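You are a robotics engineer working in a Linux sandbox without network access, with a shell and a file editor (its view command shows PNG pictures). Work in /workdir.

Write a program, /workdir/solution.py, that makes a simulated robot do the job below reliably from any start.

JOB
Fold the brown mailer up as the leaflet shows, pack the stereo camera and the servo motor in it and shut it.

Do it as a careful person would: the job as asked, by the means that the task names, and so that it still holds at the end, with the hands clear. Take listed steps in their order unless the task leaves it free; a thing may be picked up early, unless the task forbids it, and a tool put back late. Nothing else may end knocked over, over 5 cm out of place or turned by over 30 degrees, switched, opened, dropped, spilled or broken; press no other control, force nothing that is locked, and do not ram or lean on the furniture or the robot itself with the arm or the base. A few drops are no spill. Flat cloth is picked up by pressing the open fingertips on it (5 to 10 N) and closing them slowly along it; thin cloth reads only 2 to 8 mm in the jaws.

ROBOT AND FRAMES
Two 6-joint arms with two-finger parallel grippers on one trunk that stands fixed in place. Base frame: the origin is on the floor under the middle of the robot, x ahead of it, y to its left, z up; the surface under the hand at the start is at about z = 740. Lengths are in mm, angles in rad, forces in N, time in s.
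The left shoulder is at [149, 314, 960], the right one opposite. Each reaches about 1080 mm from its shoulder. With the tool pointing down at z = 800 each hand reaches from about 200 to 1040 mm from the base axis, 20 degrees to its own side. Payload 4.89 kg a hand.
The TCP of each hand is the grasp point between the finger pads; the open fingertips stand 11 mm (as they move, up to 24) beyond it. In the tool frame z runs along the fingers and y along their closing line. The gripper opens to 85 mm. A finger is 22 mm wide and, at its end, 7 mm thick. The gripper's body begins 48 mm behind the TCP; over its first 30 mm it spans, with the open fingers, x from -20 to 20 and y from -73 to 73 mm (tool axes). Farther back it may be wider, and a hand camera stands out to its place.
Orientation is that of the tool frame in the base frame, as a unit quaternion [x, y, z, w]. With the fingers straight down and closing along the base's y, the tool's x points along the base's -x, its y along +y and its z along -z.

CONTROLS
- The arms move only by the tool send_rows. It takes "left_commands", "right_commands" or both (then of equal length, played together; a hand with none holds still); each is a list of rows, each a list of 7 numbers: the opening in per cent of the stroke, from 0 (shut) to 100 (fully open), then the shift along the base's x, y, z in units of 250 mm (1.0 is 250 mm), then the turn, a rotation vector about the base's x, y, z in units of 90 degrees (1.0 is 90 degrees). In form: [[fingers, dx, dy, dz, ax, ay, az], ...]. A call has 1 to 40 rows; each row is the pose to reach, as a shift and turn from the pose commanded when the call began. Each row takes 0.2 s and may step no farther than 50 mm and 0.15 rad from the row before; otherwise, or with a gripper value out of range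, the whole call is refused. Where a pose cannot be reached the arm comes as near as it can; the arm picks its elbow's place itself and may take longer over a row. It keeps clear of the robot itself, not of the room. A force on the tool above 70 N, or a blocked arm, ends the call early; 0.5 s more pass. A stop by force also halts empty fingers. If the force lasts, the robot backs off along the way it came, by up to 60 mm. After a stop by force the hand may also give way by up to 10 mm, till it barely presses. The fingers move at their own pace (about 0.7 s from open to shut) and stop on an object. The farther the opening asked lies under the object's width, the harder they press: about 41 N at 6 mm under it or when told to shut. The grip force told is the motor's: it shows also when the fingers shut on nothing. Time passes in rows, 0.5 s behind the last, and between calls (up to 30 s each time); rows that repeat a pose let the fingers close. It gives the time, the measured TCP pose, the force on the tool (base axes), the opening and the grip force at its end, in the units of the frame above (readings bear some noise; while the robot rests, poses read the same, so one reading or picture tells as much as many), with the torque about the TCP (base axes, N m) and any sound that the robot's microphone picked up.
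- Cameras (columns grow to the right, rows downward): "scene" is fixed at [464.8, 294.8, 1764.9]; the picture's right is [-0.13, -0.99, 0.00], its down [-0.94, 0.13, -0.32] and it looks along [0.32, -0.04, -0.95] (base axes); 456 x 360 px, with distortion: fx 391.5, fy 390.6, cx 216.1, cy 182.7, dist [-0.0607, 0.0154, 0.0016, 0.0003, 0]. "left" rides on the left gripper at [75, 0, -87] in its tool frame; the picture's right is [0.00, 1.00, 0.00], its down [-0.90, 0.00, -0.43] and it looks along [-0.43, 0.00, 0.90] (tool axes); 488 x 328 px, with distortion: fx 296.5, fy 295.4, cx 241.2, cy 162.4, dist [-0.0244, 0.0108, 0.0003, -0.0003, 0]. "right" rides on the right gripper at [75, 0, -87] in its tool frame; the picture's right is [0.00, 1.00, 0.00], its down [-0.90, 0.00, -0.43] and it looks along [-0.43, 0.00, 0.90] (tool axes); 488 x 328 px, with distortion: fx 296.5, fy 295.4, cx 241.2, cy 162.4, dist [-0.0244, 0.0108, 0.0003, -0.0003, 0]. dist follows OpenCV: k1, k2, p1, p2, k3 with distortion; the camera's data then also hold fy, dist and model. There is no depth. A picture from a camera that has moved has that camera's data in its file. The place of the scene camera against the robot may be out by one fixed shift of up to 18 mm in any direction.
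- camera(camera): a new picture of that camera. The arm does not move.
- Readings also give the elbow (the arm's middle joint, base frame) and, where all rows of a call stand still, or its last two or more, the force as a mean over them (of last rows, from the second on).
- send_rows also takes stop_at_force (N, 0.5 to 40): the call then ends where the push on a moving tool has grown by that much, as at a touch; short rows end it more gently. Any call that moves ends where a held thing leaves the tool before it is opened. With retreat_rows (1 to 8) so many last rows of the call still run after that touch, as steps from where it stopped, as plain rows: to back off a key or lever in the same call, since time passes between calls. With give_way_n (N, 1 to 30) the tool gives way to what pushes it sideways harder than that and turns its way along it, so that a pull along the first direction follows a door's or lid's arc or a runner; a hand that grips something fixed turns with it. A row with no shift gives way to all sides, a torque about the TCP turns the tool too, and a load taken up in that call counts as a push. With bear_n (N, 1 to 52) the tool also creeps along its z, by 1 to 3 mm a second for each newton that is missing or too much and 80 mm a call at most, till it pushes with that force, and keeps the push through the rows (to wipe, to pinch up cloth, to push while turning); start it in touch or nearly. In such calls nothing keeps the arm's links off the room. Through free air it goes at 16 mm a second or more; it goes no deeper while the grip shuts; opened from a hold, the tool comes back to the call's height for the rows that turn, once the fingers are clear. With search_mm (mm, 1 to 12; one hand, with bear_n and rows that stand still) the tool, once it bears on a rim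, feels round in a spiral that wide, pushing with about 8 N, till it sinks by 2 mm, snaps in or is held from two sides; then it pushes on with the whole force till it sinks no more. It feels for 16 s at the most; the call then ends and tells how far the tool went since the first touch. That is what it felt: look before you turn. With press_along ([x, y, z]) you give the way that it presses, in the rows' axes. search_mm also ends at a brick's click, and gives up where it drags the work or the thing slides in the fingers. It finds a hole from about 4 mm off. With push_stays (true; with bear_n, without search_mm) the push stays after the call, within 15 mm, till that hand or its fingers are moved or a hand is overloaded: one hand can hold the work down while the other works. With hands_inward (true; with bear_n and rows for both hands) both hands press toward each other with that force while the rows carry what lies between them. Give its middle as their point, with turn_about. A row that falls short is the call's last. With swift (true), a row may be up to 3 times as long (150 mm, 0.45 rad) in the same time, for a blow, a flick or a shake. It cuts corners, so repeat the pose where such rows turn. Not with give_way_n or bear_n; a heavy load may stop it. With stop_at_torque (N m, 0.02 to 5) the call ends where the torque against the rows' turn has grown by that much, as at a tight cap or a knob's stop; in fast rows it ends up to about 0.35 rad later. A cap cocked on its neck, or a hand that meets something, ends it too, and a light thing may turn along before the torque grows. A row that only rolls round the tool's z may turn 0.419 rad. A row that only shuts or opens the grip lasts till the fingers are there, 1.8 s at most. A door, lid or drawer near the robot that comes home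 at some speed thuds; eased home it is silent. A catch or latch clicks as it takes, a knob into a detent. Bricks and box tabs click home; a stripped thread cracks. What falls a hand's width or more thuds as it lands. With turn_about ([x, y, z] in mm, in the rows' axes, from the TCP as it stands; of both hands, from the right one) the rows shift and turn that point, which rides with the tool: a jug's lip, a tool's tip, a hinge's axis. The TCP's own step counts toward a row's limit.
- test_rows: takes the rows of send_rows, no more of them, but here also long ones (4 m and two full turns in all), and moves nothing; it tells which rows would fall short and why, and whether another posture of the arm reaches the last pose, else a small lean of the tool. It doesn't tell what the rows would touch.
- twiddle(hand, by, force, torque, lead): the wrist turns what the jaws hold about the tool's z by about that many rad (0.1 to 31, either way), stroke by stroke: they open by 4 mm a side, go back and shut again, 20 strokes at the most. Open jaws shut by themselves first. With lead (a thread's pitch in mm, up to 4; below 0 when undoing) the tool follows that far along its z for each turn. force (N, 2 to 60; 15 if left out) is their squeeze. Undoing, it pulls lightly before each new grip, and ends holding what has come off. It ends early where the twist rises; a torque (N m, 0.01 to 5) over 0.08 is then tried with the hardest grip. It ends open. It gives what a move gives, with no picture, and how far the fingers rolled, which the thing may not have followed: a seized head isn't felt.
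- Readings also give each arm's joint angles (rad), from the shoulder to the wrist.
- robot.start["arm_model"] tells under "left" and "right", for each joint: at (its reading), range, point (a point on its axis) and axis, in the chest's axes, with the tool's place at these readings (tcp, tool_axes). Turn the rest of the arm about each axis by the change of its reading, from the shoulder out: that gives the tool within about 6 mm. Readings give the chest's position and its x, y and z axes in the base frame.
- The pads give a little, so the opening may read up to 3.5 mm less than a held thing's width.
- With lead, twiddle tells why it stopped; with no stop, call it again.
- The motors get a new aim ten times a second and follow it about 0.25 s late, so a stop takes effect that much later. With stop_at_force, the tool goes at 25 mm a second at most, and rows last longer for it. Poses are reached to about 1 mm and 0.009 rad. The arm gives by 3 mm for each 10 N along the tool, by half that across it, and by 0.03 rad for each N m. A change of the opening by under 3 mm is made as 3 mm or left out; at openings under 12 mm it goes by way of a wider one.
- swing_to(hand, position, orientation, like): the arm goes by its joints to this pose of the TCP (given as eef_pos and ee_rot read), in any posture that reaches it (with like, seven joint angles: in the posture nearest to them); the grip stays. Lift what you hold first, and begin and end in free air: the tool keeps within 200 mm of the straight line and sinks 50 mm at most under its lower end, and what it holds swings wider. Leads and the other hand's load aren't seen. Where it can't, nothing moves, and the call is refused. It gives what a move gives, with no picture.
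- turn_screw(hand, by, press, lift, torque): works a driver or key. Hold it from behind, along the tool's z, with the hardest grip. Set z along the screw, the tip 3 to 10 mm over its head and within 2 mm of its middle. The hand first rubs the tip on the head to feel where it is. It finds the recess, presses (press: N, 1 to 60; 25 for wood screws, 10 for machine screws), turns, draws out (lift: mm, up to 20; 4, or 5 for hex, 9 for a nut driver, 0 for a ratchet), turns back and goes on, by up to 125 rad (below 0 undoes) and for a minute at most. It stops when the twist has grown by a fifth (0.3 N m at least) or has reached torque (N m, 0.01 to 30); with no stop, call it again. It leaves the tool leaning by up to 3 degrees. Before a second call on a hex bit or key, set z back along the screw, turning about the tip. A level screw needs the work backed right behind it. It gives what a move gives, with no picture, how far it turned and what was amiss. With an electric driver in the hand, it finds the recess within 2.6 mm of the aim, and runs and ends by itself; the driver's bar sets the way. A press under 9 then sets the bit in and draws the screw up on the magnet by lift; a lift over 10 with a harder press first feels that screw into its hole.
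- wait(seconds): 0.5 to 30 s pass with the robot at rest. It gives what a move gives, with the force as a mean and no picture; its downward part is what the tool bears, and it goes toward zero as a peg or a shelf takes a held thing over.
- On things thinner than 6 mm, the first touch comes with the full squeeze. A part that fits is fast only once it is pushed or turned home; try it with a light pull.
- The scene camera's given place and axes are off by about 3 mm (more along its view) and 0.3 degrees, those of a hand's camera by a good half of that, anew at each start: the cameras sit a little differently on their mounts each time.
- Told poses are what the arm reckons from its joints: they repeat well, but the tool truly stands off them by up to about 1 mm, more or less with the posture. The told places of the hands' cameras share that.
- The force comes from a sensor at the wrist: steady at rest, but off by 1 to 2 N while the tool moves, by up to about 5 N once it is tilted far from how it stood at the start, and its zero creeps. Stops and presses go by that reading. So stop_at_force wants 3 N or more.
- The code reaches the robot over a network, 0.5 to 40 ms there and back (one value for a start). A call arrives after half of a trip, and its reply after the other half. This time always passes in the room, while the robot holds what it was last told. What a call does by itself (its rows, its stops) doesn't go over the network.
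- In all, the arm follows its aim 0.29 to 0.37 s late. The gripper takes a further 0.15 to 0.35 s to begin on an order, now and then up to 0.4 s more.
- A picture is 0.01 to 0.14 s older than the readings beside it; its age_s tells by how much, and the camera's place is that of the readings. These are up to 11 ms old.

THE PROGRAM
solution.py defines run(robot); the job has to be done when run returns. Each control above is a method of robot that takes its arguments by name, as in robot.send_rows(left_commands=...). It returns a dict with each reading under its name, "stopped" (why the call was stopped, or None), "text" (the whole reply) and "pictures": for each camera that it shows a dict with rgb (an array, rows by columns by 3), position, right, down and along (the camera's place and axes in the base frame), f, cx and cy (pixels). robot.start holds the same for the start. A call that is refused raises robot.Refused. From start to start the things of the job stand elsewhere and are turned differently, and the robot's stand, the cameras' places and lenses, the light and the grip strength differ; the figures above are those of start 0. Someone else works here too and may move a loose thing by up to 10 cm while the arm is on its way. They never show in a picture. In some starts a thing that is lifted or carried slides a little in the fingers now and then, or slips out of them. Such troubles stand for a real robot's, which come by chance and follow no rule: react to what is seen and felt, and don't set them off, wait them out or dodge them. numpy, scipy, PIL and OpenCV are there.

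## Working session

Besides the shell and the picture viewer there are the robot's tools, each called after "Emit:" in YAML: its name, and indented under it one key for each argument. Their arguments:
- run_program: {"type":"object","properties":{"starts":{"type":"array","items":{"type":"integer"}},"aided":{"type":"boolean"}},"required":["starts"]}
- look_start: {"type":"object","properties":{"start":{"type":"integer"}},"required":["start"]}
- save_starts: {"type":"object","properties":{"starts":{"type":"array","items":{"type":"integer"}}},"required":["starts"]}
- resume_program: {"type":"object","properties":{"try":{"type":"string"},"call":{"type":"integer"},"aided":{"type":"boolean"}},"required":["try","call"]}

Start 0 reads:
time_s: 0.0
left_eef_pos: [422.1, 547.9, 1050.8]
left_ee_rot: [0.0, 1.0, -0.001, 0.0]
left_force: [0.0, 0.0, 0.0]
left_torque: [0.0, 0.0, 0.0]
left_finger_gap: 85.3
left_gripper_force: 0.0
left_joint angles: [-0.696, -0.298, 0.0, 2.058, 1.759, 1.569, -0.696]
left_elbow: [-30.8, 334.0, 1366.1]
right_eef_pos: [559.1, -36.3, 1075.0]
right_ee_rot: [0.0, 1.0, 0.0, 0.0]
right_force: [0.0, 0.0, 0.0]
right_torque: [0.0, 0.0, 0.0]
right_finger_gap: 85.3
right_gripper_force: 0.1
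right_joint angles: [0.442, 0.302, 0.0, 1.395, 1.695, 1.571, 0.44]
right_elbow: [171.1, -360.1, 1366.2]
chest position: [0.1, 0.0, 960.0]
chest axes: [[1.0, 0.0, 0.0], [0.0, 1.0, 0.0], [0.0, 0.0, 1.0]]
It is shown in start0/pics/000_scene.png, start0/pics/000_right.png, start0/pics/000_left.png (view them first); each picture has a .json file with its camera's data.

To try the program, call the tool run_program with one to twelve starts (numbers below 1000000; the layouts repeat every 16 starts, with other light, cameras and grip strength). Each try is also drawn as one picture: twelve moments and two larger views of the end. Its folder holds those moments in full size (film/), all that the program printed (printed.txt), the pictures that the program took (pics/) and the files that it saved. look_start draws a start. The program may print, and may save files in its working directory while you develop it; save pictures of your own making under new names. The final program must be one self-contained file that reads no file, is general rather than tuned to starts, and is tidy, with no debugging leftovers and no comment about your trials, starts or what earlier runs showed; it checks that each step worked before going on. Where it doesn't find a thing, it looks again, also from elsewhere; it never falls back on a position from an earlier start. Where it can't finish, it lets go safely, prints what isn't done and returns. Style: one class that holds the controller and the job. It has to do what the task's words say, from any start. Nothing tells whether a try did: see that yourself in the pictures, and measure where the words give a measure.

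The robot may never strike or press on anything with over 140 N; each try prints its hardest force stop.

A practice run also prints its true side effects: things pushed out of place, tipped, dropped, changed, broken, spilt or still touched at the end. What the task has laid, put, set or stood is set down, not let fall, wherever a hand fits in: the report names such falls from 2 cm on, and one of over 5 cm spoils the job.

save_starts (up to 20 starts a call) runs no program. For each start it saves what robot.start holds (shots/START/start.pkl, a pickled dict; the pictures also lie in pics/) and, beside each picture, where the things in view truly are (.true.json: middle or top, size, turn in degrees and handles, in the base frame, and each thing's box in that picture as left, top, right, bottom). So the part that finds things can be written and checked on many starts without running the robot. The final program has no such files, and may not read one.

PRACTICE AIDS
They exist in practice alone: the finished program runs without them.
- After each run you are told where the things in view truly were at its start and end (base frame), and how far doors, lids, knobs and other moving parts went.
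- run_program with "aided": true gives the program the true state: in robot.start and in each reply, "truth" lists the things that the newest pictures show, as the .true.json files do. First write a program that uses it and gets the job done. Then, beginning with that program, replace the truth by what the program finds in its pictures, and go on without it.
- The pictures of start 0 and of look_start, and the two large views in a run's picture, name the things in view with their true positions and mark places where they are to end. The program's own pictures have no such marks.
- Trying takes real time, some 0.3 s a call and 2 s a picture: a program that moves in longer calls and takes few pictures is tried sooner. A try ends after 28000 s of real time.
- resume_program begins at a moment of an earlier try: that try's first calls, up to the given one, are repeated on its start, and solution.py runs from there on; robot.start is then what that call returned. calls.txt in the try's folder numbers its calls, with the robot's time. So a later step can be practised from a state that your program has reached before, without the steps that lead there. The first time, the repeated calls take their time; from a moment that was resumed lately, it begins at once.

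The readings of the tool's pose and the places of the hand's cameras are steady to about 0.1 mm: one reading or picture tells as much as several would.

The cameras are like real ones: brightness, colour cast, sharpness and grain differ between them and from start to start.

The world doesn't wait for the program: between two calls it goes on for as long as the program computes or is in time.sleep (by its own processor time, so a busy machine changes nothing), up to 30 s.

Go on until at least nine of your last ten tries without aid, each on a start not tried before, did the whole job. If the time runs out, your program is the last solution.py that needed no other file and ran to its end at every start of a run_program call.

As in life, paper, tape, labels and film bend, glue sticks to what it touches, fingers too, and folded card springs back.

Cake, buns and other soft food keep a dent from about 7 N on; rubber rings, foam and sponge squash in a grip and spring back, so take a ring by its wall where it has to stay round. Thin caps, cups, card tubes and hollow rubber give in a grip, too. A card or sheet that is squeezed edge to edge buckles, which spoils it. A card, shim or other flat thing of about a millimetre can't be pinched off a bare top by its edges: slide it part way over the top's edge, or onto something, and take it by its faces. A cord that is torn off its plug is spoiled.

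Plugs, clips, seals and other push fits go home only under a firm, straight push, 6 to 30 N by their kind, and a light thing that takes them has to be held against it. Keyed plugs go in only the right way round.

```bash
cd /workdir; ls -laR . | head -50; cat start0/pics/*.json; nproc; free -g; python3 --version
```

```text
.:
total 16
drwxr-xr-x  4 agent agent 4096 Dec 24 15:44 .
drwxr-xr-x 22 root  root  4096 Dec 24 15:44 ..
drwxr-xr-x  2 agent agent 4096 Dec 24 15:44 pics
drwxr-xr-x  3 agent agent 4096 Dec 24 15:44 start0

./pics:
total 8
drwxr-xr-x 2 agent agent 4096 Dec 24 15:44 .
drwxr-xr-x 4 agent agent 4096 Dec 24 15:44 ..

./start0:
total 12
drwxr-xr-x 3 agent agent 4096 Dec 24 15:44 .
drwxr-xr-x 4 agent agent 4096 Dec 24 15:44 ..
drwxr-xr-x 2 agent agent 4096 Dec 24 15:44 pics

./start0/pics:
total 644
drwxr-xr-x 2 agent agent   4096 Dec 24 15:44 .
drwxr-xr-x 3 agent agent   4096 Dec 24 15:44 ..
-rw-r--r-- 1 agent agent    271 Jan  1  1970 000_left.json
-rw-r--r-- 1 agent agent 206165 Jan  1  1970 000_left.png
-rw-r--r-- 1 agent agent    270 Jan  1  1970 000_right.json
-rw-r--r-- 1 agent agent 224937 Jan  1  1970 000_right.png
-rw-r--r-- 1 agent agent    273 Jan  1  1970 000_scene.json
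-rw-r--r-- 1 agent agent 204596 Jan  1  1970 000_scene.png
{"position": [347.3, 548.7, 1138.7], "right": [-0.001, 1.0, -0.0003], "down": [0.9027, 0.0011, 0.4302], "along": [0.4302, 0.0001, -0.9027], "f": 296.5, "cx": 241.2, "cy": 162.4, "fy": 295.4, "dist": [-0.0244, 0.0108, 0.0003, -0.0003, 0], "model": "radial", "age_s": 0.03}{"position": [484.5, -36.9, 1162.3], "right": [-0.0012, 1.0, 0.0005], "down": [0.903, 0.0008, 0.4295], "along": [0.4295, 0.0009, -0.903], "f": 296.5, "cx": 241.2, "cy": 162.4, "fy": 295.4, "dist": [-0.0244, 0.0108, 0.0003, -0.0003, 0], "model": "radial", "age_s": 0.021}{"position": [464.8, 294.8, 1764.9], "right": [-0.1335, -0.991, 0.0], "down": [-0.938, 0.1264, -0.3228], "along": [0.3199, -0.0431, -0.9465], "f": 391.5, "cx": 216.1, "cy": 182.7, "fy": 390.6, "dist": [-0.0607, 0.0154, 0.0016, 0.0003, 0], "model": "radial", "age_s": 0.049}2
               total        used        free      shared  buff/cache   available
Mem:               3           0           3           0           0           3
Swap:              0           0           0
Python 3.13.15
```

View /workdir/start0/pics/000_scene.png

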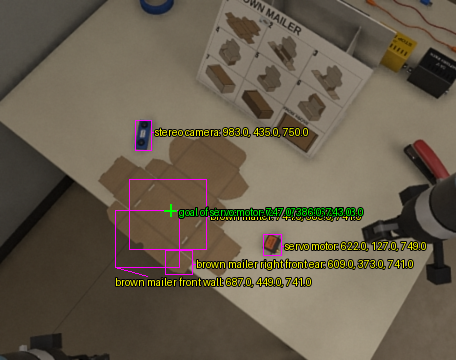

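View /workdir/start0/pics/000_right.png

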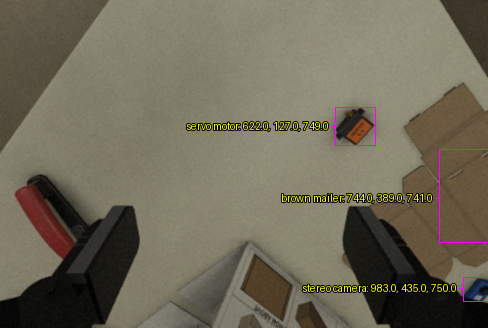

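View /workdir/start0/pics/000_left.png

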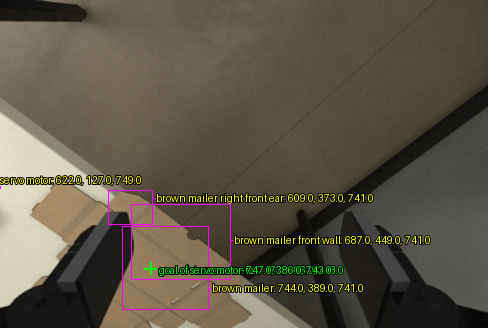

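Emit:
save_starts:
  starts: [0,1,2,3,4,5,6,7,8,9,10,11,12,13,14,15]

```text
shots/0: start.pkl, pics/000_scene.true.json, pics/000_right.true.json, pics/000_left.true.json
shots/1: start.pkl, pics/000_scene.true.json, pics/000_right.true.json, pics/000_left.true.json
shots/2: start.pkl, pics/000_scene.true.json, pics/000_right.true.json, pics/000_left.true.json
shots/3: start.pkl, pics/000_scene.true.json, pics/000_right.true.json, pics/000_left.true.json
shots/4: start.pkl, pics/000_scene.true.json, pics/000_right.true.json, pics/000_left.true.json
shots/5: start.pkl, pics/000_scene.true.json, pics/000_right.true.json, pics/000_left.true.json
shots/6: start.pkl, pics/000_scene.true.json, pics/000_right.true.json, pics/000_left.true.json
shots/7: start.pkl, pics/000_scene.true.json, pics/000_right.true.json, pics/000_left.true.json
shots/8: start.pkl, pics/000_scene.true.json, pics/000_right.true.json, pics/000_left.true.json
shots/9: start.pkl, pics/000_scene.true.json, pics/000_right.true.json, pics/000_left.true.json
shots/10: start.pkl, pics/000_scene.true.json, pics/000_right.true.json, pics/000_left.true.json
shots/11: start.pkl, pics/000_scene.true.json, pics/000_right.true.json, pics/000_left.true.json
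shots/12: start.pkl, pics/000_scene.true.json, pics/000_right.true.json, pics/000_left.true.json
shots/13: start.pkl, pics/000_scene.true.json, pics/000_right.true.json, pics/000_left.true.json
shots/14: start.pkl, pics/000_scene.true.json, pics/000_right.true.json, pics/000_left.true.json
shots/15: start.pkl, pics/000_scene.true.json, pics/000_right.true.json, pics/000_left.true.json
```

```bash
cd /workdir; ls -R shots/0; cat shots/0/pics/000_scene.true.json; echo; python3 -c "
import pickle,pprint
d=pickle.load(open('shots/0/start.pkl','rb'))
for k,v in d.items():
    if k=='pictures':
        for c,p in v.items(): print(c,{a:(b if a!='rgb' else b.shape) for a,b in p.items()})
    else: print(k,':',v)
"; pip list 2>/dev/null
```

```text
shots/0:
pics
start.pkl

shots/0/pics:
000_left.json
000_left.png
000_left.true.json
000_right.json
000_right.png
000_right.true.json
000_scene.json
000_scene.png
000_scene.true.json
{"time_s": 0.0, "things": [{"name": "brown mailer", "centre": [744.0, 389.0, 741.0], "size": [176.0, 108.0, 3.0], "yaw": -136.0, "tilt": 0, "foot_top_z": [740.0, 743.0], "box": [129, 179, 206, 249]}, {"name": "stereo camera", "centre": [983.0, 435.0, 750.0], "size": [90.0, 34.0, 20.0], "yaw": 166.0, "tilt": 0, "foot_top_z": [740.0, 760.0], "box": [135, 120, 151, 150]}, {"name": "brown mailer inside", "top": [747.0, 386.0, 743.0], "size": [132.0, 81.0], "yaw": -136.0}, {"name": "servo motor", "centre": [622.0, 127.0, 749.0], "size": [54.0, 43.0, 18.0], "yaw": 145.0, "tilt": 0, "foot_top_z": [740.0, 758.0], "box": [263, 234, 281, 255]}, {"name": "brown mailer right front ear", "centre": [609.0, 373.0, 741.0], "handles": [[599.0, 357.0, 741.0]], "moves": "turns", "axis": [-0.69, 0.72, 0.0], "pivot": [625.0, 391.0, 741.0], "now": -0.0, "shut_open": [90.0, 0.0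], "box": [165, 250, 192, 274]}, {"name": "brown mailer front wall", "centre": [687.0, 449.0, 741.0], "moves": "turns", "axis": [0.72, 0.69, 0.0], "pivot": [707.0, 428.0, 741.0], "now": -0.0, "shut_open": [90.0, 0.0], "box": [115, 210, 179, 267]}]}
stopped : None
text : time_s: 0.0
left_eef_pos: [422.1, 547.9, 1050.8]
left_ee_rot: [0.0, 1.0, -0.001, 0.0]
left_force: [0.0, 0.0, 0.0]
left_torque: [0.0, 0.0, 0.0]
left_finger_gap: 85.3
left_gripper_force: 0.0
left_joint angles: [-0.696, -0.298, 0.0, 2.058, 1.759, 1.569, -0.696]
left_elbow: [-30.8, 334.0, 1366.1]
right_eef_pos: [559.1, -36.3, 1075.0]
right_ee_rot: [0.0, 1.0, 0.0, 0.0]
right_force: [0.0, 0.0, 0.0]
right_torque: [0.0, 0.0, 0.0]
right_finger_gap: 85.3
right_gripper_force: 0.1
right_joint angles: [0.442, 0.302, 0.0, 1.395, 1.695, 1.571, 0.44]
right_elbow: [171.1, -360.1, 1366.2]
chest position: [0.1, 0.0, 960.0]
chest axes: [[1.0, 0.0, 0.0], [0.0, 1.0, 0.0], [0.0, 0.0, 1.0]]
time_s : 0.0
left_eef_pos : [422.1, 547.9, 1050.8]
left_ee_rot : [0.0, 1.0, -0.001, 0.0]
left_force : [0.0, 0.0, 0.0]
left_torque : [0.0, 0.0, 0.0]
left_finger_gap : 85.3
left_gripper_force : 0.0
left_joint angles : [-0.696, -0.298, 0.0, 2.058, 1.759, 1.569, -0.696]
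left_elbow : [-30.8, 334.0, 1366.1]
right_eef_pos : [559.1, -36.3, 1075.0]
right_ee_rot : [0.0, 1.0, 0.0, 0.0]
right_force : [0.0, 0.0, 0.0]
right_torque : [0.0, 0.0, 0.0]
right_finger_gap : 85.3
right_gripper_force : 0.1
right_joint angles : [0.442, 0.302, 0.0, 1.395, 1.695, 1.571, 0.44]
right_elbow : [171.1, -360.1, 1366.2]
chest position : [0.1, 0.0, 960.0]
chest axes : [[1.0, 0.0, 0.0], [0.0, 1.0, 0.0], [0.0, 0.0, 1.0]]
scene {'position': array([ 464.8,  294.8, 1764.9]), 'right': array([-0.1335, -0.991 ,  0.    ]), 'down': array([-0.938 ,  0.1264, -0.3228]), 'along': array([ 0.3199, -0.0431, -0.9465]), 'f': 391.5, 'cx': 216.1, 'cy': 182.7, 'fy': 390.6, 'dist': array([-0.0607,  0.0154,  0.0016,  0.0003,  0.    ]), 'model': 'radial', 'age_s': 0.049, 'rgb': (360, 456, 3)}
right {'position': array([ 484.5,  -36.9, 1162.3]), 'right': array([-1.2e-03,  1.0e+00,  5.0e-04]), 'down': array([9.030e-01, 8.000e-04, 4.295e-01]), 'along': array([ 4.295e-01,  9.000e-04, -9.030e-01]), 'f': 296.5, 'cx': 241.2, 'cy': 162.4, 'fy': 295.4, 'dist': array([-0.0244,  0.0108,  0.0003, -0.0003,  0.    ]), 'model': 'radial', 'age_s': 0.021, 'rgb': (328, 488, 3)}
left {'position': array([ 347.3,  548.7, 1138.7]), 'right': array([-1.e-03,  1.e+00, -3.e-04]), 'down': array([0.9027, 0.0011, 0.4302]), 'along': array([ 4.302e-01,  1.000e-04, -9.027e-01]), 'f': 296.5, 'cx': 241.2, 'cy': 162.4, 'fy': 295.4, 'dist': array([-0.0244,  0.0108,  0.0003, -0.0003,  0.    ]), 'model': 'radial', 'age_s': 0.03, 'rgb': (328, 488, 3)}
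arm_model : {'left': {'at': [-0.69708, -0.29845, 0.0, 2.05792, 1.75929, 1.56992, -0.69674], 'range': [[-2.96706, 2.96706], [-1.65806, 1.95477], [0.0, 0.0], [0.03491, 2.86234], [-1.15192, 4.76475], [-2.96706, 2.96706], [-3.05433, 3.05433]], 'point': [[60.0, 420.0, 0.0], [148.6, 314.2, 0.0], [148.6, 314.2, 0.0], [-31.3, 334.4, 406.2], [263.9, 581.6, 332.6], [345.5, 484.2, 332.6], [422.2, 548.3, 232.6]], 'axis': [[0.0, 0.0, -1.0], [-0.642, 0.7667, 0.0], [0.0, 0.0, 0.0], [-0.642, 0.7667, 0.0], [0.642, -0.7667, 0.0], [0.7667, 0.642, -0.0003], [-0.0003, 0.0009, 1.0]], 'slides': [False, False, False, False, False, False, False], 'tcp': [422.2, 548.2, 90.6], 'tool_axes': [[-1.0, -0.0003, -0.0003], [-0.0003, 1.0, -0.0009], [0.0003, -0.0009, -1.0]]}, 'right': {'at': [0.44104, 0.30107, 0.0, 1.39399, 1.69489, 1.57097, 0.44017], 'range': [[-2.96706, 2.96706], [-1.65806, 1.95477], [0.0, 0.0], [0.03491, 2.86234], [-1.15192, 4.76475], [-2.96706, 2.96706], [-3.05433, 3.05433]], 'point': [[60.0, -420.0, 0.0], [1.1, -295.2, 0.0], [1.1, -295.2, 0.0], [171.0, -359.9, 405.9], [522.7, -193.8, 357.3], [468.5, -79.0, 357.3], [559.0, -36.3, 257.3]], 'axis': [[0.0, 0.0, 1.0], [-0.4268, 0.9043, 0.0], [0.0, 0.0, 0.0], [-0.4268, 0.9043, 0.0], [0.4268, -0.9043, 0.0], [-0.9043, -0.4268, 0.0002], [-0.0001, -0.0003, -1.0]], 'slides': [False, False, False, False, False, False, False], 'tcp': [559.0, -36.4, 115.2], 'tool_axes': [[-1.0, -0.0008, 0.0001], [-0.0008, 1.0, -0.0003], [-0.0001, -0.0003, -1.0]]}}
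```

```bash
cd /workdir; python3 -c "
from PIL import Image
import pickle
ims=[pickle.load(open(f'shots/{i}/start.pkl','rb'))['pictures']['scene']['rgb'] for i in range(16)]
print([im.shape for im in ims])
W=max(i.shape[1] for i in ims);H=max(i.shape[0] for i in ims)
M=Image.new('RGB',(W*4,H*4))
for i,im in enumerate(ims): M.paste(Image.fromarray(im),((i%4)*W,(i//4)*H))
M.save('pics/all_scene.png')
Image.fromarray(ims[0]).resize((456*3,360*3),Image.LANCZOS).save('pics/s0.png')
"
```

```text
[(360, 456, 3), (360, 456, 3), (360, 456, 3), (360, 456, 3), (360, 456, 3), (360, 456, 3), (360, 456, 3), (360, 456, 3), (360, 456, 3), (360, 456, 3), (360, 456, 3), (360, 456, 3), (360, 456, 3), (360, 456, 3), (360, 456, 3), (360, 456, 3)]
```

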